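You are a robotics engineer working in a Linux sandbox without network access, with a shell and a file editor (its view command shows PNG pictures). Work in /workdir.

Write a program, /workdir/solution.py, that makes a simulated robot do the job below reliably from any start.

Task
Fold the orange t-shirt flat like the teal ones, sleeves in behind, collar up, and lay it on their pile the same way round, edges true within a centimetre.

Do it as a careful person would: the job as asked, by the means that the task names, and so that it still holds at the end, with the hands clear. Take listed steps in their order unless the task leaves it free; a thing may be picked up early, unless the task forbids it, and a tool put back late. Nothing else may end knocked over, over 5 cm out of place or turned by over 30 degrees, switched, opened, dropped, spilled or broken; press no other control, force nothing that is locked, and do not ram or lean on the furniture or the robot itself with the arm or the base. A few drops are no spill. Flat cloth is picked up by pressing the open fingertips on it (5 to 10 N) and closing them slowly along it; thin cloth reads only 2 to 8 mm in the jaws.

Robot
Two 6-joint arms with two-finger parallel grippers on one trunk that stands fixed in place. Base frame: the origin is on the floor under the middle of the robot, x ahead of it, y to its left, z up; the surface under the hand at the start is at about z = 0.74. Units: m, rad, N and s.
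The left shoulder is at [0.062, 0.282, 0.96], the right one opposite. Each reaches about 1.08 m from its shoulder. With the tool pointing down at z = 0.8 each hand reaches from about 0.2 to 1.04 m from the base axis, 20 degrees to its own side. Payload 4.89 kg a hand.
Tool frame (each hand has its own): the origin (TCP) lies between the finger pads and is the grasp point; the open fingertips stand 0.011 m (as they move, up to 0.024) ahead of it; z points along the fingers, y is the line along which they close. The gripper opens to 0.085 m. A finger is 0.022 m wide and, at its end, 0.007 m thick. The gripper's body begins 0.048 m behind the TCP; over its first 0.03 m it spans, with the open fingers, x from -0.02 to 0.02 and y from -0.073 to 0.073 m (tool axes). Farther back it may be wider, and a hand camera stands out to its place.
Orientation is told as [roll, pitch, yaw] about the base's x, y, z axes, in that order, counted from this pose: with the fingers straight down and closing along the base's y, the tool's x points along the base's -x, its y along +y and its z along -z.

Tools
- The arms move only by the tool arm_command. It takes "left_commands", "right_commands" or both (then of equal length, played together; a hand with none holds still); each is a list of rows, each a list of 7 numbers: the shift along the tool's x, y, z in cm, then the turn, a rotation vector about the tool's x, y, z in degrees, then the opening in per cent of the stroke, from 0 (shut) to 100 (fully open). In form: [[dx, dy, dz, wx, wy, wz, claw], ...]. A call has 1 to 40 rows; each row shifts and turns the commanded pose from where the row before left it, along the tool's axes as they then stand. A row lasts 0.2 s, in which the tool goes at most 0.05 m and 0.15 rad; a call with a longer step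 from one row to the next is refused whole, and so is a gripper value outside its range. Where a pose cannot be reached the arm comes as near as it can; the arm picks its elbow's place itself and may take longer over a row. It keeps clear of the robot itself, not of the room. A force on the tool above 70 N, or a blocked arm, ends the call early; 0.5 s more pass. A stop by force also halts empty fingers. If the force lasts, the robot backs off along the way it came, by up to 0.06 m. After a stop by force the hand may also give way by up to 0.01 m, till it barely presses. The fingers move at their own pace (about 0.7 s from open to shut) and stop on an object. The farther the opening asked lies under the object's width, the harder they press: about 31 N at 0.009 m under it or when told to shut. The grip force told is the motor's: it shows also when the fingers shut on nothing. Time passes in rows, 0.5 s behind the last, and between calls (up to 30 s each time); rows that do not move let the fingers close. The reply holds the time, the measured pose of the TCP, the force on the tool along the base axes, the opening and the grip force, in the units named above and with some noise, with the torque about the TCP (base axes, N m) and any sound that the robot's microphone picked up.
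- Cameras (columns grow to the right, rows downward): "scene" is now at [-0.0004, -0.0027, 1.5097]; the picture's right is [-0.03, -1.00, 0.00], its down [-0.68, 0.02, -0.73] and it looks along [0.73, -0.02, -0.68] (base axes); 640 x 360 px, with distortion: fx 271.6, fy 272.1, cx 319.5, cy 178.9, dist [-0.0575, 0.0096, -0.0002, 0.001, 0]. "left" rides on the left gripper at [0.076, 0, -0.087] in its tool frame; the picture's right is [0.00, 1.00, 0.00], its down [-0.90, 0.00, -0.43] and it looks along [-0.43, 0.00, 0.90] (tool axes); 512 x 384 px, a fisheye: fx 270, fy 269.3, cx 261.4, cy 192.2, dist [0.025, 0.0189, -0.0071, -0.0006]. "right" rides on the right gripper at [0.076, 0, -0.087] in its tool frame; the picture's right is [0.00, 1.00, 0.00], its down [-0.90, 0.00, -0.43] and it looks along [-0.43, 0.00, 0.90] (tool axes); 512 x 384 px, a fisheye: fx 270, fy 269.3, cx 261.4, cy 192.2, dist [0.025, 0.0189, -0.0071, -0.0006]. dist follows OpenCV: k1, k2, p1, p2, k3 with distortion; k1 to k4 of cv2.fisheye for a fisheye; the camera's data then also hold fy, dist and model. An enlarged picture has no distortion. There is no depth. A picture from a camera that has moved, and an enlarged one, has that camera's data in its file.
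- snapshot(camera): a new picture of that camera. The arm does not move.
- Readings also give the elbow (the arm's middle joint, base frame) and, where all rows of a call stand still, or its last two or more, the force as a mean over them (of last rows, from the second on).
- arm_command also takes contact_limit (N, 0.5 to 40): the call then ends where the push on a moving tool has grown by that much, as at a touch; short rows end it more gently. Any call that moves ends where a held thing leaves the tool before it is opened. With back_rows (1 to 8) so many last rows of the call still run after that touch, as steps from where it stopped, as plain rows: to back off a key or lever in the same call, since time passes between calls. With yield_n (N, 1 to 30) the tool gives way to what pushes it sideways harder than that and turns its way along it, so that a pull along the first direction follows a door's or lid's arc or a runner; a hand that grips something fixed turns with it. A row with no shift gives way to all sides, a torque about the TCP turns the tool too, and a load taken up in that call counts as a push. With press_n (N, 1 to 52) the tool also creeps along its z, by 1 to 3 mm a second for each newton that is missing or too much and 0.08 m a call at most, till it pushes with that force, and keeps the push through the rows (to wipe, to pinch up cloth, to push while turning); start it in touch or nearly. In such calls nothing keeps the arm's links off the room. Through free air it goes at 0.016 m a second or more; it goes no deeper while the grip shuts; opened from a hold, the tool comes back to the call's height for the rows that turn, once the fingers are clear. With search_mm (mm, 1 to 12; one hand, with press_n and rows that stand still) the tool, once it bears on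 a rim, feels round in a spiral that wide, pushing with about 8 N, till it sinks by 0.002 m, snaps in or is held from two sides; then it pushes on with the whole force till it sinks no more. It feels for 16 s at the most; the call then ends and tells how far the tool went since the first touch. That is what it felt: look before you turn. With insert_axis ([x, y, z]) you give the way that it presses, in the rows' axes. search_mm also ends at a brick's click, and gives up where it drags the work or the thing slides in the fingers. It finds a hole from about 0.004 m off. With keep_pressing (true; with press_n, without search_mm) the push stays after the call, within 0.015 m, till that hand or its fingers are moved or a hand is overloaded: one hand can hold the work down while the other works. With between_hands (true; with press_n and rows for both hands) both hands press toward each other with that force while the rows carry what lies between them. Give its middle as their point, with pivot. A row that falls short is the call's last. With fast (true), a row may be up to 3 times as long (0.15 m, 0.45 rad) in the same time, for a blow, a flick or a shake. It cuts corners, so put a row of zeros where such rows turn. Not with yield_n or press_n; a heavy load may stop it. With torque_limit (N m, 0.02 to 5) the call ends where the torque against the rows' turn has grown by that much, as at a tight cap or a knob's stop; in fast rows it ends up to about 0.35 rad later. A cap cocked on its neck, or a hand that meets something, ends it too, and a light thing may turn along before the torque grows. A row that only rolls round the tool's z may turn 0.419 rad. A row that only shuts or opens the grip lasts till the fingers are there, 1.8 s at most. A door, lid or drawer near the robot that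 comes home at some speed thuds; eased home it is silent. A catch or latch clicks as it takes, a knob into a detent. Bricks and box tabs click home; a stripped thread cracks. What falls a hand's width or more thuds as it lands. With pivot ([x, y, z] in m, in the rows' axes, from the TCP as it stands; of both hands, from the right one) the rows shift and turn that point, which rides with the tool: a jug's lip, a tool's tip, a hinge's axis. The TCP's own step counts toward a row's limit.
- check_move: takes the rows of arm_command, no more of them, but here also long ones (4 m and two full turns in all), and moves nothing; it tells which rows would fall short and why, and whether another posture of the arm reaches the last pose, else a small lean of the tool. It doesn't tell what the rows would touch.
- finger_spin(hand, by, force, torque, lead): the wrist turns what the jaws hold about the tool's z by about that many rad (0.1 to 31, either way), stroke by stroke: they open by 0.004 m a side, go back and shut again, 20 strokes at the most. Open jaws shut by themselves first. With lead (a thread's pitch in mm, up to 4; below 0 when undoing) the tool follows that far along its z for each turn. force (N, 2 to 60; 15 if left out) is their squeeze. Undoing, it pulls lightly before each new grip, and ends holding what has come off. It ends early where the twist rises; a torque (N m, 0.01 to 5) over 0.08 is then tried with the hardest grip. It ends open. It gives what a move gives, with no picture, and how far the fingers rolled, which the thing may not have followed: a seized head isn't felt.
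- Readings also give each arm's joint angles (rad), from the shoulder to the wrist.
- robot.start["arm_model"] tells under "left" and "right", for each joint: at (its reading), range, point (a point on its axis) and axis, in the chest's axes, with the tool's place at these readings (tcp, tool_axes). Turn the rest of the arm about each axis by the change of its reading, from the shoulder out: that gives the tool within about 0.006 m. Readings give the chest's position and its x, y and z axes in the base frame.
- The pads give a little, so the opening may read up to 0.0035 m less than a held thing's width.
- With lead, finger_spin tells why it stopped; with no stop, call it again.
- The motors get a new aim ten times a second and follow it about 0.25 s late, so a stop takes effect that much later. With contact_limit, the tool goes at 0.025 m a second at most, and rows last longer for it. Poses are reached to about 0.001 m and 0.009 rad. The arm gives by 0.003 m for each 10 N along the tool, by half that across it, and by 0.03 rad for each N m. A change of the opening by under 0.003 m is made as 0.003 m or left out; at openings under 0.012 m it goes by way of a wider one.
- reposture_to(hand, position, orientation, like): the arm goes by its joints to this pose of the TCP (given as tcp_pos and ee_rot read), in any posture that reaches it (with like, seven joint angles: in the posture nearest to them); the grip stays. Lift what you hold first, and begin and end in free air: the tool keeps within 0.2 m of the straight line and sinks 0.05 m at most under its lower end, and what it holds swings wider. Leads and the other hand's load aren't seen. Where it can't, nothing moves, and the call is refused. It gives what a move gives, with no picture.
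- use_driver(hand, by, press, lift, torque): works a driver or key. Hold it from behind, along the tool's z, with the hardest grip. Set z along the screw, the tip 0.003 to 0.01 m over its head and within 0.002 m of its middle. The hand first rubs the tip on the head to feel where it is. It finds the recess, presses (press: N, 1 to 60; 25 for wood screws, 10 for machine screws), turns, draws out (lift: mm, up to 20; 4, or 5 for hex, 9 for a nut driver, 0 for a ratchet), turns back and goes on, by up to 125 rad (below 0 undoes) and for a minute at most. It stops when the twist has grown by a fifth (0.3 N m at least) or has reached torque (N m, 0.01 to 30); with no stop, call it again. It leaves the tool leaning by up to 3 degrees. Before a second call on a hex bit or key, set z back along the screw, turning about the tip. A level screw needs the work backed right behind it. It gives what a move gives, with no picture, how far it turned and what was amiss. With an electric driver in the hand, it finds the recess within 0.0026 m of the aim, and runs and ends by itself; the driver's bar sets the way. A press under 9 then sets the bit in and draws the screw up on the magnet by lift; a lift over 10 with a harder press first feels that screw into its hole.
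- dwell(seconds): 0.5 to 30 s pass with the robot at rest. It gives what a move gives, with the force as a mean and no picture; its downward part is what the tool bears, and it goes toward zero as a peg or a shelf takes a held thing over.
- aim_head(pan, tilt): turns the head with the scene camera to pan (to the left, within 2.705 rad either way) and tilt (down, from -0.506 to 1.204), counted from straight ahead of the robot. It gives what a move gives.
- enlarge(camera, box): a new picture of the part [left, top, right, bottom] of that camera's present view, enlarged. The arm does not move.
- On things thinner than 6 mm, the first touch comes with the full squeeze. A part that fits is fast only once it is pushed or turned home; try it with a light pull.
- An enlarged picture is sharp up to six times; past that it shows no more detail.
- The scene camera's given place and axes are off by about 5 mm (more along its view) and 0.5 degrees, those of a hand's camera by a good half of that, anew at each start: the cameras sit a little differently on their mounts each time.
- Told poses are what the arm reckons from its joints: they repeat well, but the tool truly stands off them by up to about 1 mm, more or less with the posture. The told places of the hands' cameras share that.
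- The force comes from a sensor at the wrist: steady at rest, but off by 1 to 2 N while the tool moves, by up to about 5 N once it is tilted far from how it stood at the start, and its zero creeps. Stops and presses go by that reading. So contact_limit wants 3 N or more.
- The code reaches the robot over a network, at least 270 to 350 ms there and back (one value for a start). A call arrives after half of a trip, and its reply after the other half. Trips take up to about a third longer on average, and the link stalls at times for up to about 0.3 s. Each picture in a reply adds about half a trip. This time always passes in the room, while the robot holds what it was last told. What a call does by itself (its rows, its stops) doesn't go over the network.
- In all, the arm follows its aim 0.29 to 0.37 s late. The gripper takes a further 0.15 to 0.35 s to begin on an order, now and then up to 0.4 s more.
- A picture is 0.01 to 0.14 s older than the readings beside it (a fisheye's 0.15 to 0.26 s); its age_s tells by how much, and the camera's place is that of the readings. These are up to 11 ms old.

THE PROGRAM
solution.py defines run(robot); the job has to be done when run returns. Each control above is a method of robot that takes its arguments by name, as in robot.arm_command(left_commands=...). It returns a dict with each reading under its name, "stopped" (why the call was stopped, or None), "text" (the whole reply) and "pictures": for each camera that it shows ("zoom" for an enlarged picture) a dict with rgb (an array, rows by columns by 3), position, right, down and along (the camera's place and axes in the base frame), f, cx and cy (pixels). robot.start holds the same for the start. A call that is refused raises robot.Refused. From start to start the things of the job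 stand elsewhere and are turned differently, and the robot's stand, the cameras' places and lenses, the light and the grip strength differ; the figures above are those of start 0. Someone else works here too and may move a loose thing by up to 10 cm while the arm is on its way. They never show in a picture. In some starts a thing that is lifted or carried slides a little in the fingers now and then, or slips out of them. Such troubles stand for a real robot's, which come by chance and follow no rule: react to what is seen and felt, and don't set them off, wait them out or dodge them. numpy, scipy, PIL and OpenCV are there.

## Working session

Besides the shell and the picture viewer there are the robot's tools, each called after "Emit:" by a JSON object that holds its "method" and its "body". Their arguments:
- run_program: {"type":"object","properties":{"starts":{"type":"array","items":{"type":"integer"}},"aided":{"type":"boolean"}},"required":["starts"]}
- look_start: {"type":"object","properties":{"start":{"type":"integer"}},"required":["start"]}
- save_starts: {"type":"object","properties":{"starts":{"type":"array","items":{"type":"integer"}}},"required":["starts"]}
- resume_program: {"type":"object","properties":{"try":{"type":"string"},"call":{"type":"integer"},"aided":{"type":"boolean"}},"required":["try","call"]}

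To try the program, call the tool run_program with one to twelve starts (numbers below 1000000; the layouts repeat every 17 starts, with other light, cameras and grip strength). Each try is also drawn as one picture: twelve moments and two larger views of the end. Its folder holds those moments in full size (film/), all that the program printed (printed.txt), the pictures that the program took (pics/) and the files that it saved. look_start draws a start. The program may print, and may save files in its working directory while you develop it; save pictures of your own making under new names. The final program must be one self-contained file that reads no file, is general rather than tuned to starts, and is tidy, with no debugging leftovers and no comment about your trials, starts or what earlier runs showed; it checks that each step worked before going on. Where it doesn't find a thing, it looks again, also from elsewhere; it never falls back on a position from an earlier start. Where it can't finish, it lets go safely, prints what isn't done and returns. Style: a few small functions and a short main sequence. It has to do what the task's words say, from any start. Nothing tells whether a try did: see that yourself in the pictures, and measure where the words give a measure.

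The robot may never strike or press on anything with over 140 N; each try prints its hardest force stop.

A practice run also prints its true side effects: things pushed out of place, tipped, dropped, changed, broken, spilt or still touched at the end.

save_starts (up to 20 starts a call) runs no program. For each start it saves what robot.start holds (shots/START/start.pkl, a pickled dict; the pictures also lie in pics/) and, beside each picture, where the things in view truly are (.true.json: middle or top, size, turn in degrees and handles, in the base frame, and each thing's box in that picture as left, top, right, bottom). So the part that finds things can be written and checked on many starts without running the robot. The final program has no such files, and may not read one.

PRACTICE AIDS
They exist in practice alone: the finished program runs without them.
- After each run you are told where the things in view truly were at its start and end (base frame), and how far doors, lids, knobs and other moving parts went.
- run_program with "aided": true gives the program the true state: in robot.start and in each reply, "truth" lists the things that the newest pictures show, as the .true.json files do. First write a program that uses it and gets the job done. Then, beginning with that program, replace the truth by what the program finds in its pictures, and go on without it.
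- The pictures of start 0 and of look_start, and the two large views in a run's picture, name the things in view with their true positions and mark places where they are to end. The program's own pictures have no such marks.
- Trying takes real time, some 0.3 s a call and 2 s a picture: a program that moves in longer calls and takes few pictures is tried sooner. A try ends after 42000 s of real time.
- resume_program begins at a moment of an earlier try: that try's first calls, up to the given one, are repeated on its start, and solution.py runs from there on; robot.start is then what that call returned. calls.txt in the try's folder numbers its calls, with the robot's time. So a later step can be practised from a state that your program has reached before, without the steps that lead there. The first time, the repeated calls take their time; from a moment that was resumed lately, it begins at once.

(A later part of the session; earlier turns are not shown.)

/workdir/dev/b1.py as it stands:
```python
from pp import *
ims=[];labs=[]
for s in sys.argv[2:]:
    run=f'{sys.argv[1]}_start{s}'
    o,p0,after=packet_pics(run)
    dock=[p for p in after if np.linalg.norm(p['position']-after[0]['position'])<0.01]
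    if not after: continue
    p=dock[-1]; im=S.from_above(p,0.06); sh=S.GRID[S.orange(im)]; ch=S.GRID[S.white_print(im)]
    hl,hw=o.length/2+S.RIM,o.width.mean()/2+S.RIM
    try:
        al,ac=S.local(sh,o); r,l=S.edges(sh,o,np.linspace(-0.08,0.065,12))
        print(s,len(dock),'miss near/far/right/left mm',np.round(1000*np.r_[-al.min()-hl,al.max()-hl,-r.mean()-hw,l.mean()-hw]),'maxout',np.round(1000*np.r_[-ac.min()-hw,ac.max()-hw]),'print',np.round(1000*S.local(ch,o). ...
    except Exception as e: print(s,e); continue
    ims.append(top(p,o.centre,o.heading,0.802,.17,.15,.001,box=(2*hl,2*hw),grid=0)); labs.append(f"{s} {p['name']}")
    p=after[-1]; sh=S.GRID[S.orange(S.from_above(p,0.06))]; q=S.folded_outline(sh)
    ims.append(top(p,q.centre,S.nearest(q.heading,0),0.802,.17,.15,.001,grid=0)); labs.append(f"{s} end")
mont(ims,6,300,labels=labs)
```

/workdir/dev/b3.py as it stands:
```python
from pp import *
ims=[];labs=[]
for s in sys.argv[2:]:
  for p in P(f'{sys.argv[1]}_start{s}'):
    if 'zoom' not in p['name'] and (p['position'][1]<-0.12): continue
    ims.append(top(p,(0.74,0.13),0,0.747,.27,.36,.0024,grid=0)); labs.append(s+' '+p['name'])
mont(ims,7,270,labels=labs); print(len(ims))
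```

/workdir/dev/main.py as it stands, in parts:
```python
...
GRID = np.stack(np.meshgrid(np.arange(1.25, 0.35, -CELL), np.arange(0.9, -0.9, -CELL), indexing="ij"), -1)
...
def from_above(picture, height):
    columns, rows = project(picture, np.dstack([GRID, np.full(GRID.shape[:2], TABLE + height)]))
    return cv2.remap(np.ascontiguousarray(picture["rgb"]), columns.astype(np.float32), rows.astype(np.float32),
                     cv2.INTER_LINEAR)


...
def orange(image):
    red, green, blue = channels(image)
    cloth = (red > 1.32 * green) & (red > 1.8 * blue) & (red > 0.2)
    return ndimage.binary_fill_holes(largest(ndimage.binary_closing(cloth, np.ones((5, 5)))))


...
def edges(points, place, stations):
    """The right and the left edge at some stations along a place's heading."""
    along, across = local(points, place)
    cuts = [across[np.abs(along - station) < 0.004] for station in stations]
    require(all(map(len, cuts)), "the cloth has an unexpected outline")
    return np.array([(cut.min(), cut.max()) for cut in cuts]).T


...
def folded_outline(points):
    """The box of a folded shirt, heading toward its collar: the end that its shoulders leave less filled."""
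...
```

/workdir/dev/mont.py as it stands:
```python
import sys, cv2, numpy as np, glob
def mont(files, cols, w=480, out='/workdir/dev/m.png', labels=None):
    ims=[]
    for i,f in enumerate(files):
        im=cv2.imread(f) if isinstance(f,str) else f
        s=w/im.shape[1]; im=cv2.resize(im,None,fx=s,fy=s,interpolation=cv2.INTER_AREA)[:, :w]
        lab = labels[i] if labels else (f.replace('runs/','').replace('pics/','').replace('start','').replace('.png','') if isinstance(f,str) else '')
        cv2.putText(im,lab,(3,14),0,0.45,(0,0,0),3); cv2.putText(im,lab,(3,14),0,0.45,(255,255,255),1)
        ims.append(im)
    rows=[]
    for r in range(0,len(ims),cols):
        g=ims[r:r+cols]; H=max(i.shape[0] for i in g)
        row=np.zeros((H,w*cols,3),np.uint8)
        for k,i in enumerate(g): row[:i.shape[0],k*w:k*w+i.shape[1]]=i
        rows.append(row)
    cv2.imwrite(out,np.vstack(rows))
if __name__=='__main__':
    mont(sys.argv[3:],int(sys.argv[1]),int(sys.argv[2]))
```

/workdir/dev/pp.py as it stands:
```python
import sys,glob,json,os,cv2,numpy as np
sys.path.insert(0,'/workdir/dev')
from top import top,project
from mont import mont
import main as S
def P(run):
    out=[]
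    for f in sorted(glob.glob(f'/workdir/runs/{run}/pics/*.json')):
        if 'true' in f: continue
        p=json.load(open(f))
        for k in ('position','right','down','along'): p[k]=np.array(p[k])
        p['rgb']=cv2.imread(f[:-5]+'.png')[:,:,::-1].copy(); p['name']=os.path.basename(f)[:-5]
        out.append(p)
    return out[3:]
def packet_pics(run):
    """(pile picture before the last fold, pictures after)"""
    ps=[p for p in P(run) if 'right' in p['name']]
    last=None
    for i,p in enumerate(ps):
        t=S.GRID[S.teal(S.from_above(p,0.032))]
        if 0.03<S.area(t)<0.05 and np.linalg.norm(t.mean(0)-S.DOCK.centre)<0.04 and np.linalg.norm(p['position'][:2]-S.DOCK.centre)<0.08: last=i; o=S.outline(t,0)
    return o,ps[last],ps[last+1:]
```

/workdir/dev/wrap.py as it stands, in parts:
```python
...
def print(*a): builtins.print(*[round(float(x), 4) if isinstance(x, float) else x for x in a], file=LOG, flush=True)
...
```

Emit:
{"method": "run_program", "body": {"starts": [119,120,122,124,125,126,127,128,131,133,134,135], "aided": false}}

```text
start 119: the program ran to its end; ended at 273 s after 102 calls; force stops 0; side effects: none; picture: runs/030_start119/film.png
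truly, at the start (base frame, m): orange t-shirt middle [0.793, -0.017, 0.766], its own corners (two of the hem, then the upper outer ends) [[0.812, -0.019, 0.741], [0.767, 0.03, 0.741], [0.738, 0.061, 0.745], [0.873, -0.075, 0.741]], the middle of its top edge [0.769, 0.096, 0.741], 24% lying open; folded teal t-shirt middle [0.834, -0.398, 0.771], turned -72.0 degrees; folded teal t-shirt middle [0.832, -0.391, 0.75], turned -75.0 degrees
truly, at the end (base frame, m): orange t-shirt middle [0.808, -0.403, 0.797], its own corners (two of the hem, then the upper outer ends) [[0.862, -0.347, 0.787], [0.882, -0.425, 0.796], [0.863, -0.353, 0.793], [0.85, -0.4, 0.795]], the middle of its top edge [0.915, -0.367, 0.783], 28% lying open

start 120: the program ran to its end; ended at 466 s after 158 calls; force stops 0; side effects: none; picture: runs/030_start120/film.png
truly, at the start (base frame, m): orange t-shirt middle [0.775, 0.002, 0.766], its own corners (two of the hem, then the upper outer ends) [[0.789, -0.011, 0.741], [0.778, 0.055, 0.741], [0.771, 0.097, 0.745], [0.809, -0.091, 0.741]], the middle of its top edge [0.817, 0.109, 0.741], 24% lying open; folded teal t-shirt middle [0.966, -0.341, 0.771], turned -117.0 degrees
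truly, at the end (base frame, m): orange t-shirt middle [0.946, -0.339, 0.797], its own corners (two of the hem, then the upper outer ends) [[1.036, -0.34, 0.796], [1.005, -0.414, 0.785], [1.017, -0.349, 0.792], [0.997, -0.36, 0.788]], the middle of its top edge [1.055, -0.377, 0.783], 28% lying open

start 122: the program ran to its end; ended at 283 s after 102 calls; force stops 0; side effects: none; picture: runs/030_start122/film.png
truly, at the start (base frame, m): orange t-shirt middle [0.77, 0.046, 0.766], its own corners (two of the hem, then the upper outer ends) [[0.788, 0.04, 0.741], [0.751, 0.096, 0.741], [0.728, 0.131, 0.745], [0.839, -0.025, 0.741]], the middle of its top edge [0.765, 0.161, 0.741], 24% lying open; folded teal t-shirt middle [0.778, -0.332, 0.771], turned -91.0 degrees; folded teal t-shirt middle [0.776, -0.33, 0.75], turned -93.0 degrees
truly, at the end (base frame, m): orange t-shirt middle [0.769, -0.33, 0.795], its own corners (two of the hem, then the upper outer ends) [[0.825, -0.275, 0.788], [0.835, -0.393, 0.793], [0.833, -0.292, 0.796], [0.798, -0.341, 0.792]], the middle of its top edge [0.886, -0.321, 0.783], 30% lying open

start 124: the program ran to its end; ended at 474 s after 161 calls; force stops 0; side effects: none; picture: runs/030_start124/film.png
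truly, at the start (base frame, m): orange t-shirt middle [0.839, -0.106, 0.766], its own corners (two of the hem, then the upper outer ends) [[0.856, -0.113, 0.741], [0.826, -0.054, 0.741], [0.807, -0.016, 0.745], [0.9, -0.183, 0.741]], the middle of its top edge [0.846, 0.009, 0.741], 24% lying open
truly, at the end (base frame, m): orange t-shirt middle [0.911, -0.402, 0.797], its own corners (two of the hem, then the upper outer ends) [[0.98, -0.381, 0.785], [0.965, -0.474, 0.786], [0.984, -0.389, 0.806], [0.947, -0.424, 0.786]], the middle of its top edge [1.026, -0.437, 0.783], 30% lying open

start 125: the program ran to its end; ended at 282 s after 101 calls; force stops 0; side effects: none; picture: runs/030_start125/film.png
truly, at the start (base frame, m): orange t-shirt middle [0.774, -0.025, 0.766], its own corners (two of the hem, then the upper outer ends) [[0.792, -0.031, 0.741], [0.755, 0.025, 0.741], [0.731, 0.06, 0.745], [0.844, -0.095, 0.741]], the middle of its top edge [0.768, 0.09, 0.741], 24% lying open
truly, at the end (base frame, m): orange t-shirt middle [0.939, -0.369, 0.796], its own corners (two of the hem, then the upper outer ends) [[1.035, -0.337, 0.789], [0.997, -0.445, 0.783], [1.012, -0.339, 0.8], [0.995, -0.399, 0.789]], the middle of its top edge [1.054, -0.36, 0.783], 28% lying open

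start 126: the program ran to its end; ended at 272 s after 96 calls; force stops 0; side effects: none; picture: runs/030_start126/film.png
truly, at the start (base frame, m): orange t-shirt middle [0.835, -0.104, 0.766], its own corners (two of the hem, then the upper outer ends) [[0.852, -0.113, 0.741], [0.825, -0.052, 0.741], [0.807, -0.013, 0.745], [0.893, -0.185, 0.741]], the middle of its top edge [0.848, 0.01, 0.741], 24% lying open; folded teal t-shirt middle [0.83, -0.57, 0.771], turned -83.0 degrees; folded teal t-shirt middle [0.831, -0.562, 0.75], turned -86.0 degrees
truly, at the end (base frame, m): orange t-shirt middle [0.81, -0.575, 0.799], its own corners (two of the hem, then the upper outer ends) [[0.878, -0.536, 0.797], [0.892, -0.631, 0.784], [0.846, -0.525, 0.815], [0.866, -0.567, 0.792]], the middle of its top edge [0.917, -0.561, 0.784], 27% lying open

start 127: the program ran to its end; ended at 289 s after 102 calls; force stops 0; side effects: none; picture: runs/030_start127/film.png
truly, at the start (base frame, m): orange t-shirt middle [0.823, -0.104, 0.766], its own corners (two of the hem, then the upper outer ends) [[0.838, -0.115, 0.741], [0.822, -0.05, 0.741], [0.812, -0.009, 0.745], [0.865, -0.194, 0.741]], the middle of its top edge [0.857, 0.006, 0.741], 24% lying open; folded teal t-shirt middle [0.809, -0.388, 0.771], turned -100.0 degrees; folded teal t-shirt middle [0.807, -0.39, 0.75], turned -102.0 degrees
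truly, at the end (base frame, m): orange t-shirt middle [0.791, -0.374, 0.799], its own corners (two of the hem, then the upper outer ends) [[0.869, -0.343, 0.795], [0.841, -0.453, 0.785], [0.87, -0.353, 0.802], [0.841, -0.373, 0.791]], the middle of its top edge [0.908, -0.374, 0.786], 29% lying open

start 128: the program ran to its end; ended at 285 s after 102 calls; force stops 0; side effects: none; picture: runs/030_start128/film.png
truly, at the start (base frame, m): orange t-shirt middle [0.771, 0.213, 0.766], its own corners (two of the hem, then the upper outer ends) [[0.79, 0.212, 0.741], [0.742, 0.258, 0.741], [0.711, 0.287, 0.745], [0.855, 0.16, 0.741]], the middle of its top edge [0.74, 0.324, 0.741], 24% lying open; folded teal t-shirt middle [0.791, -0.217, 0.771], turned -122.0 degrees; folded teal t-shirt middle [0.789, -0.208, 0.75], turned -125.0 degrees
truly, at the end (base frame, m): orange t-shirt middle [0.781, -0.213, 0.797], its own corners (two of the hem, then the upper outer ends) [[0.87, -0.219, 0.787], [0.803, -0.298, 0.798], [0.861, -0.211, 0.805], [0.822, -0.263, 0.785]], the middle of its top edge [0.887, -0.257, 0.783], 28% lying open

start 131: the program ran to its end; ended at 290 s after 102 calls; force stops 0; side effects: none; picture: runs/030_start131/film.png
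truly, at the start (base frame, m): orange t-shirt middle [0.85, -0.079, 0.766], its own corners (two of the hem, then the upper outer ends) [[0.865, -0.09, 0.741], [0.849, -0.025, 0.741], [0.839, 0.016, 0.745], [0.892, -0.168, 0.741]], the middle of its top edge [0.883, 0.031, 0.741], 24% lying open; folded teal t-shirt middle [0.969, -0.429, 0.771], turned -103.0 degrees; folded teal t-shirt middle [0.967, -0.428, 0.75], turned -106.0 degrees
truly, at the end (base frame, m): orange t-shirt middle [0.948, -0.426, 0.797], its own corners (two of the hem, then the upper outer ends) [[1.038, -0.374, 0.788], [1.015, -0.477, 0.786], [1.021, -0.404, 0.796], [0.989, -0.447, 0.788]], the middle of its top edge [1.058, -0.451, 0.783], 29% lying open

start 133: the program ran to its end; ended at 272 s after 96 calls; force stops 0; side effects: none; picture: runs/030_start133/film.png
truly, at the start (base frame, m): orange t-shirt middle [0.834, 0.243, 0.766], its own corners (two of the hem, then the upper outer ends) [[0.853, 0.242, 0.741], [0.802, 0.286, 0.741], [0.77, 0.313, 0.745], [0.92, 0.194, 0.741]], the middle of its top edge [0.797, 0.352, 0.741], 24% lying open; folded teal t-shirt middle [0.834, -0.106, 0.771], turned -97.0 degrees; folded teal t-shirt middle [0.832, -0.109, 0.75], turned -99.0 degrees
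truly, at the end (base frame, m): orange t-shirt middle [0.813, -0.109, 0.797], its own corners (two of the hem, then the upper outer ends) [[0.897, -0.066, 0.784], [0.842, -0.18, 0.798], [0.886, -0.088, 0.803], [0.861, -0.139, 0.79]], the middle of its top edge [0.932, -0.114, 0.783], 29% lying open

start 134: the program ran to its end; ended at 352 s after 122 calls; force stops 0; side effects: none; picture: runs/030_start134/film.png
truly, at the start (base frame, m): orange t-shirt middle [0.82, 0.064, 0.766], its own corners (two of the hem, then the upper outer ends) [[0.835, 0.052, 0.741], [0.822, 0.118, 0.741], [0.814, 0.159, 0.745], [0.858, -0.027, 0.741]], the middle of its top edge [0.859, 0.173, 0.741], 24% lying open; folded teal t-shirt middle [0.831, -0.273, 0.771], turned -82.0 degrees; folded teal t-shirt middle [0.831, -0.265, 0.75], turned -85.0 degrees
truly, at the end (base frame, m): orange t-shirt middle [0.803, -0.263, 0.799], its own corners (two of the hem, then the upper outer ends) [[0.86, -0.213, 0.787], [0.853, -0.323, 0.796], [0.863, -0.227, 0.798], [0.856, -0.281, 0.785]], the middle of its top edge [0.911, -0.229, 0.783], 28% lying open

start 135: the program ran to its end; ended at 304 s after 108 calls; force stops 0; side effects: none; picture: runs/030_start135/film.png
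truly, at the start (base frame, m): orange t-shirt middle [0.77, -0.011, 0.766], its own corners (two of the hem, then the upper outer ends) [[0.788, -0.012, 0.741], [0.739, 0.033, 0.741], [0.708, 0.062, 0.745], [0.854, -0.062, 0.741]], the middle of its top edge [0.736, 0.1, 0.741], 24% lying open; folded teal t-shirt middle [0.802, -0.43, 0.771], turned -119.0 degrees; folded teal t-shirt middle [0.801, -0.421, 0.75], turned -122.0 degrees
truly, at the end (base frame, m): orange t-shirt middle [0.789, -0.42, 0.797], its own corners (two of the hem, then the upper outer ends) [[0.862, -0.429, 0.786], [0.79, -0.538, 0.806], [0.866, -0.405, 0.811], [0.823, -0.465, 0.788]], the middle of its top edge [0.9, -0.466, 0.783], 28% lying open
```

```bash
cd /workdir/dev; cmp ../solution.py sol030.py && echo same; cat ../runs/030_start*/printed.txt | head; python3 b1.py 030 119 120 122 124 125 126 127 128 131 133 134 135
```

```text
same
119 4 miss near/far/right/left mm [ 3. -3. -2. -1.] maxout [2. 3.] print [-39.  -3.]
120 4 miss near/far/right/left mm [-3. -2. -1. -0.] maxout [2. 4.] print [-48.  -1.]
122 4 miss near/far/right/left mm [-2.  6. -1. -0.] maxout [3. 4.] print [-31.  -4.]
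124 3 miss near/far/right/left mm [ 8. -2.  0.  2.] maxout [4. 7.] print [-36.  -1.]
125 4 miss near/far/right/left mm [ 2.  2. -7.  1.] maxout [-3.  7.] print [-34.  12.]
126 3 miss near/far/right/left mm [-2. -1.  1.  2.] maxout [5. 6.] print [-42.  -5.]
127 4 miss near/far/right/left mm [-2.  2. -4.  2.] maxout [0. 9.] print [-33.   4.]
128 4 miss near/far/right/left mm [-2.  2. -9. -3.] maxout [-6.  3.] print [-34.   7.]
131 4 miss near/far/right/left mm [-3. -1.  0. -4.] maxout [4. 2.] print [-39.  -9.]
133 3 miss near/far/right/left mm [ 4.  0. -1. -1.] maxout [3. 3.] print [-35.   8.]
134 4 miss near/far/right/left mm [ 3. -6. -4.  1.] maxout [-1.  6.] print [-29.  10.]
135 5 miss near/far/right/left mm [-1.  5. -6. -5.] maxout [ 5. -2.] print [-33.   9.]
```

View /workdir/dev/m.png

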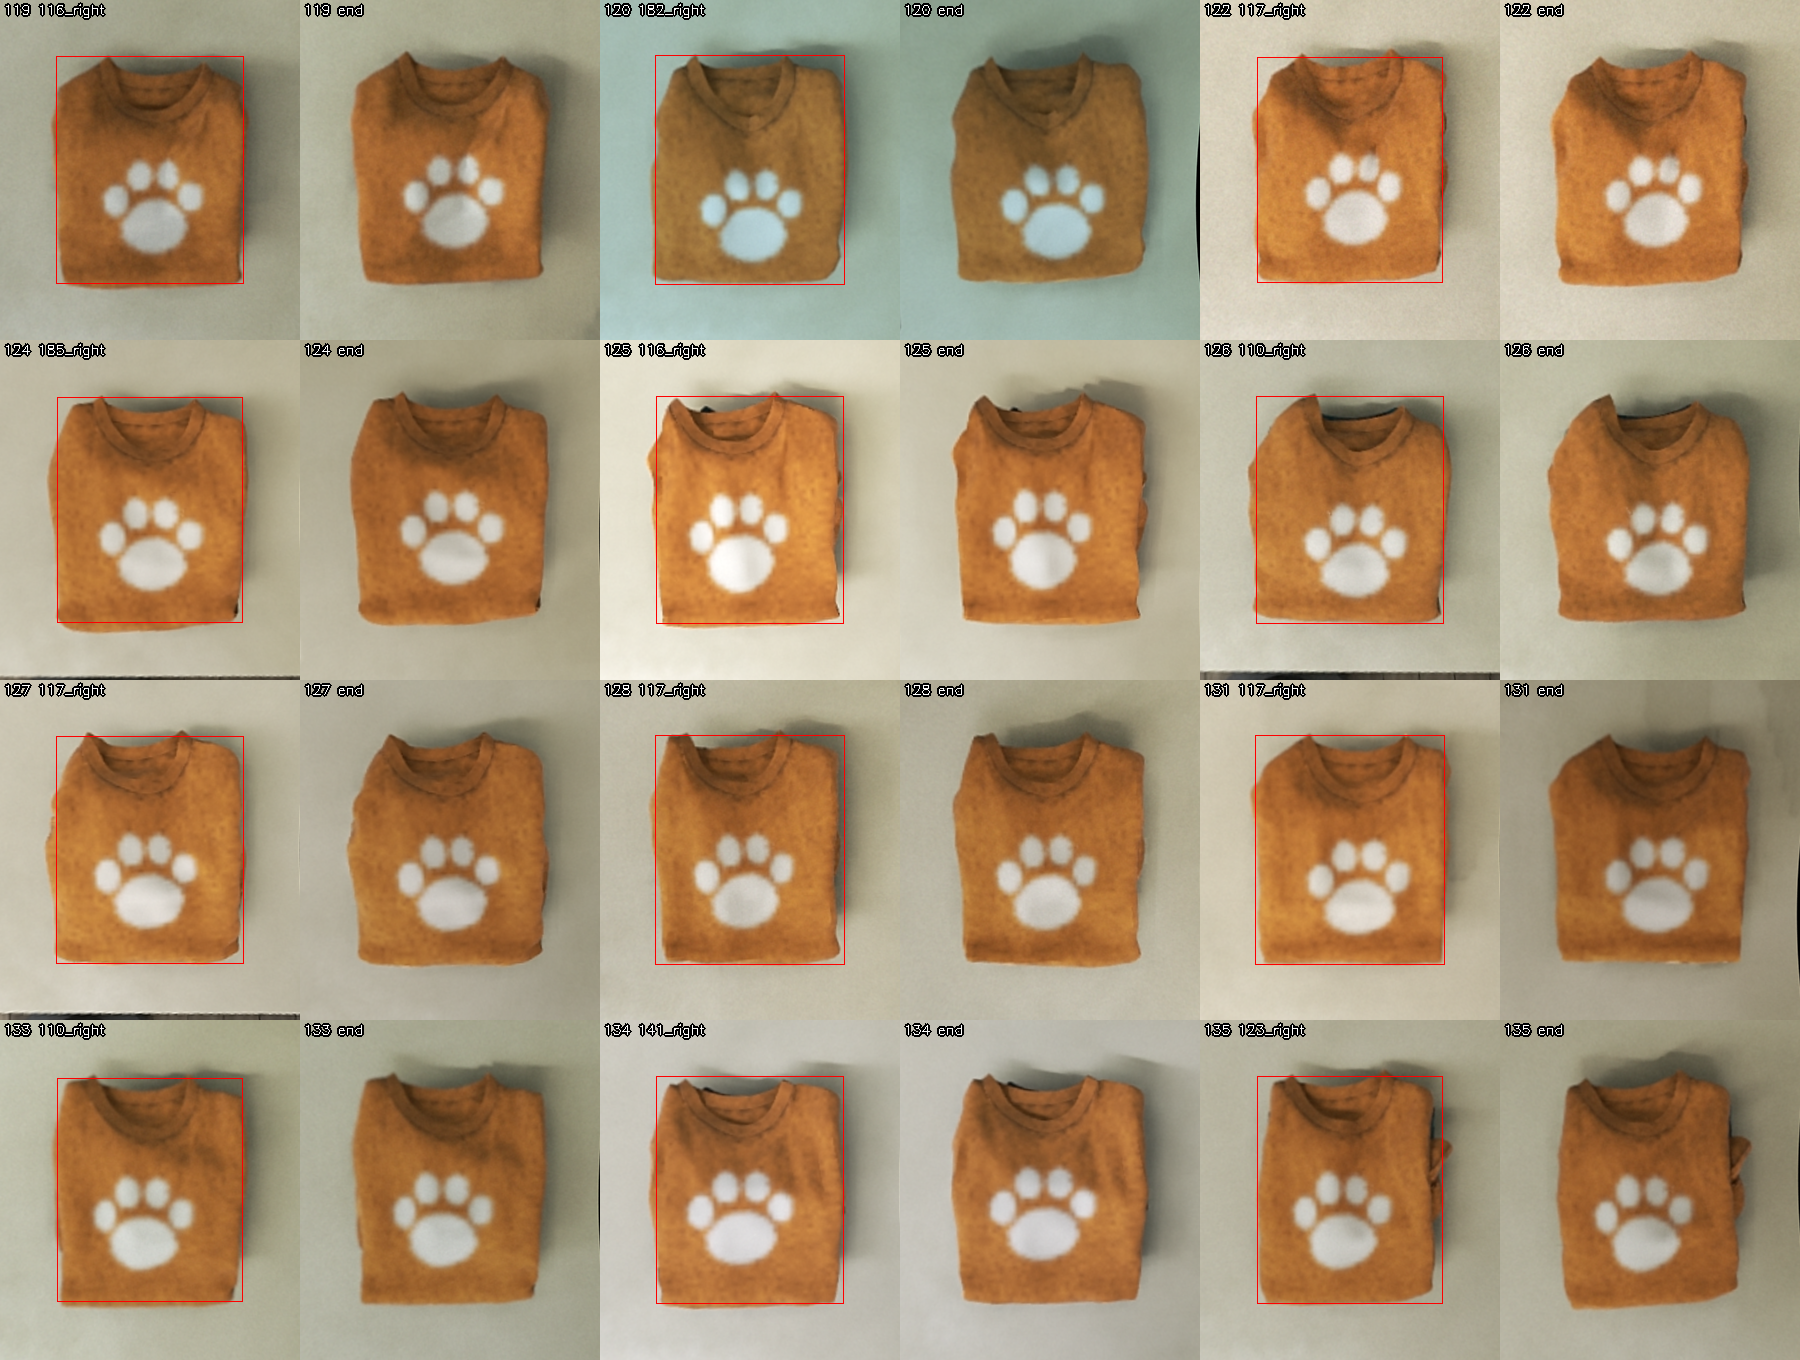

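```bash
cd /workdir/dev; python3 - <<'E'
from pp import *
for s in (119,120,122,124,125,126,127,128,131,133,134,135):
    o,p0,after=packet_pics(f'030_start{s}')
    sh=S.GRID[S.orange(S.from_above(after[-1],0.06))]; q=S.folded_outline(sh)
    st=np.linspace(-0.09,0.075,34); r,l=S.edges(sh,q,st)
    ex=[np.max(e-np.percentile(e,40)) for e in (-r,l)]
    print(s,'size',round(q.length,3),round(float(np.median(l-r)),3),'pile',round(o.length+0.012,3),round(o.width.mean()+0.012,3),'beyond own edge R/L mm',np.round(1000*np.array(ex)))
E
python3 b3.py 030 120 124 134
```

```text
119 size 0.225 0.186 pile 0.226 0.187 beyond own edge R/L mm [7. 6.]
120 size 0.221 0.19 pile 0.228 0.188 beyond own edge R/L mm [4. 4.]
122 size 0.228 0.183 pile 0.224 0.185 beyond own edge R/L mm [6. 5.]
124 size 0.225 0.187 pile 0.224 0.185 beyond own edge R/L mm [4. 6.]
125 size 0.224 0.185 pile 0.226 0.186 beyond own edge R/L mm [4. 6.]
126 size 0.219 0.189 pile 0.227 0.186 beyond own edge R/L mm [4. 8.]
127 size 0.226 0.187 pile 0.228 0.187 beyond own edge R/L mm [5. 8.]
128 size 0.229 0.179 pile 0.229 0.188 beyond own edge R/L mm [4. 8.]
131 size 0.221 0.188 pile 0.229 0.188 beyond own edge R/L mm [3. 7.]
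133 size 0.224 0.183 pile 0.223 0.185 beyond own edge R/L mm [5. 6.]
134 size 0.223 0.186 pile 0.228 0.188 beyond own edge R/L mm [5. 6.]
135 size 0.232 0.177 pile 0.226 0.186 beyond own edge R/L mm [12.  5.]
37
```

View /workdir/dev/m.png

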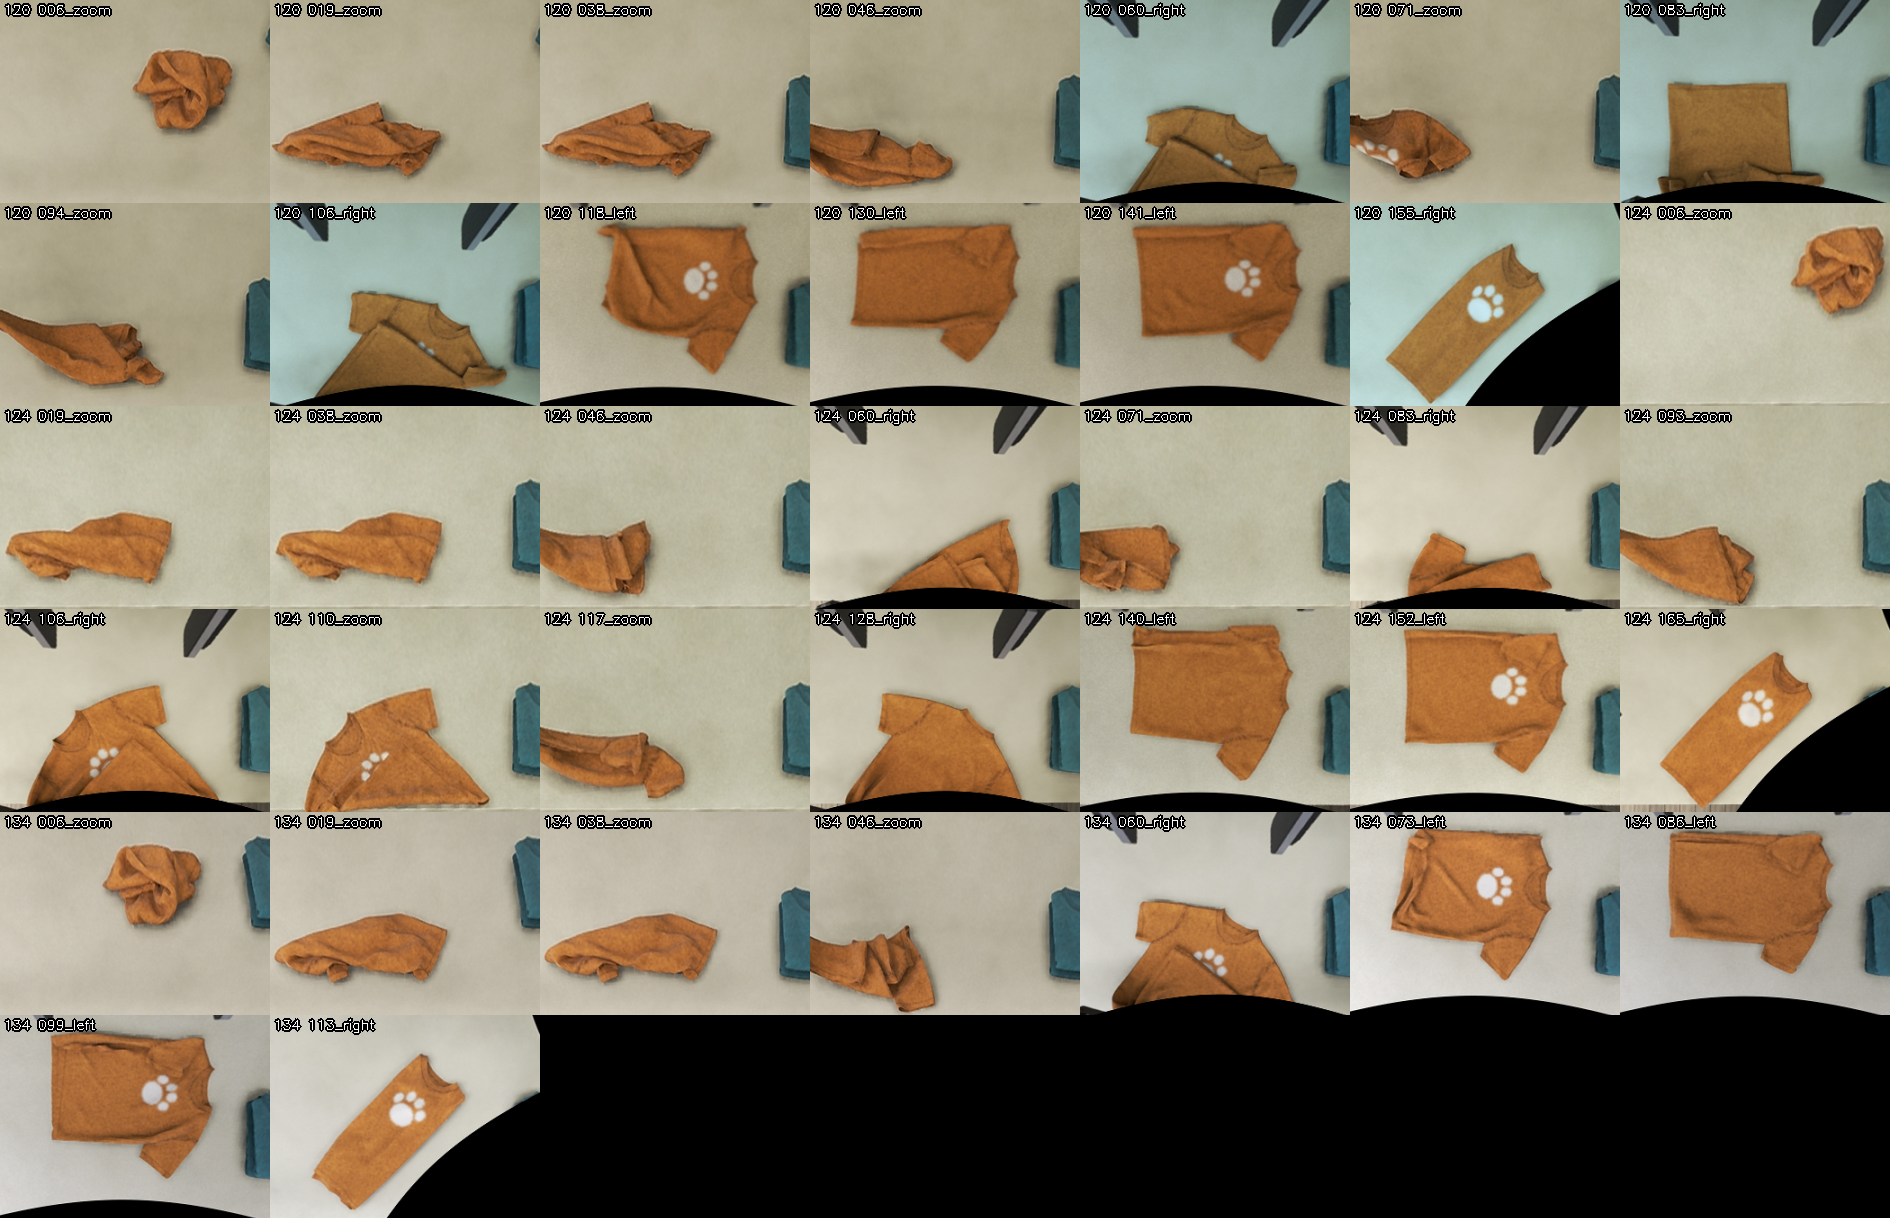

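View /workdir/runs/030_start135/film.png

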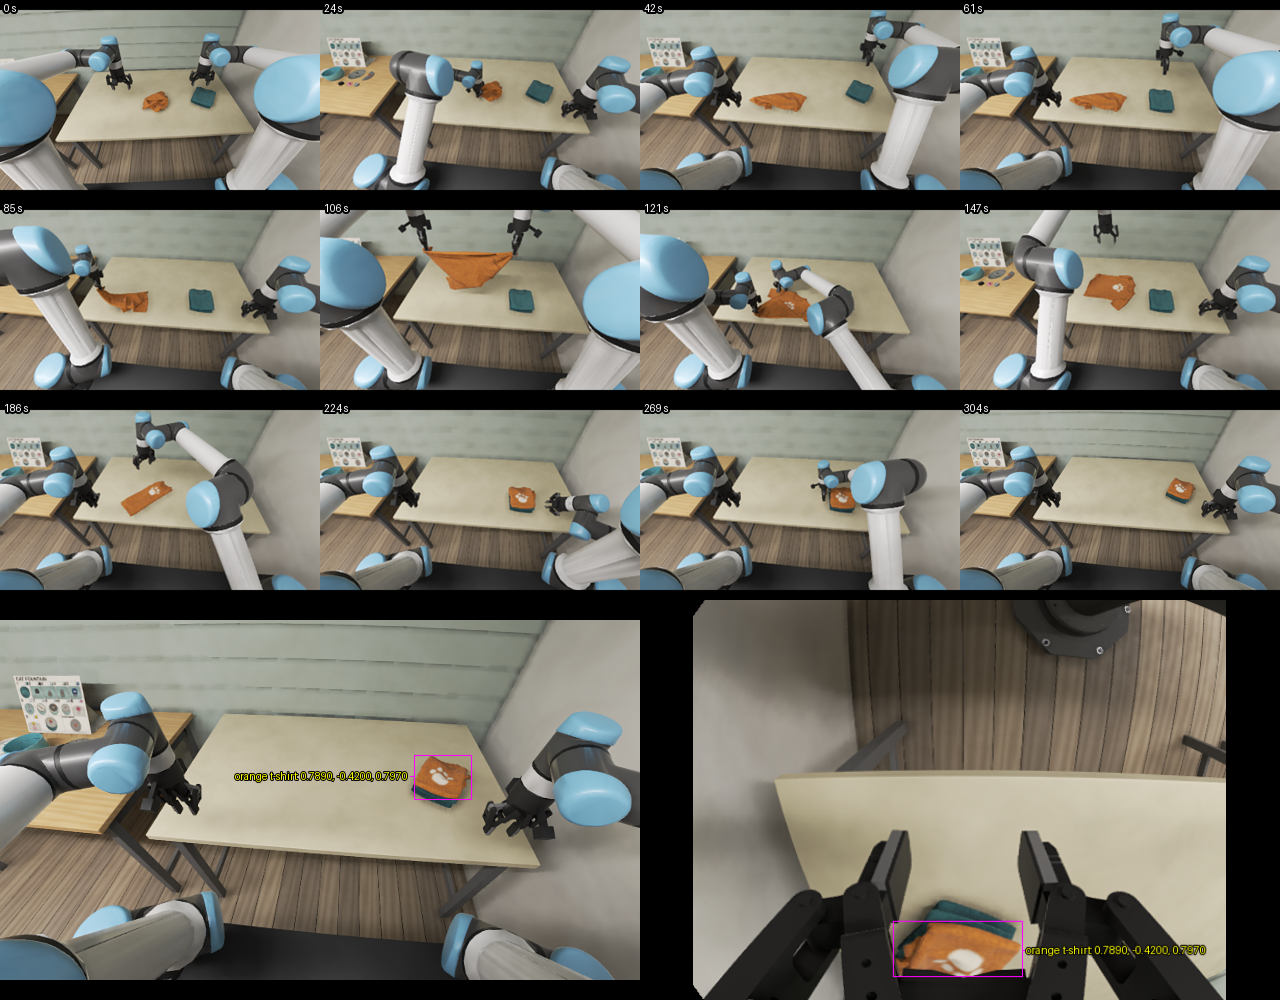

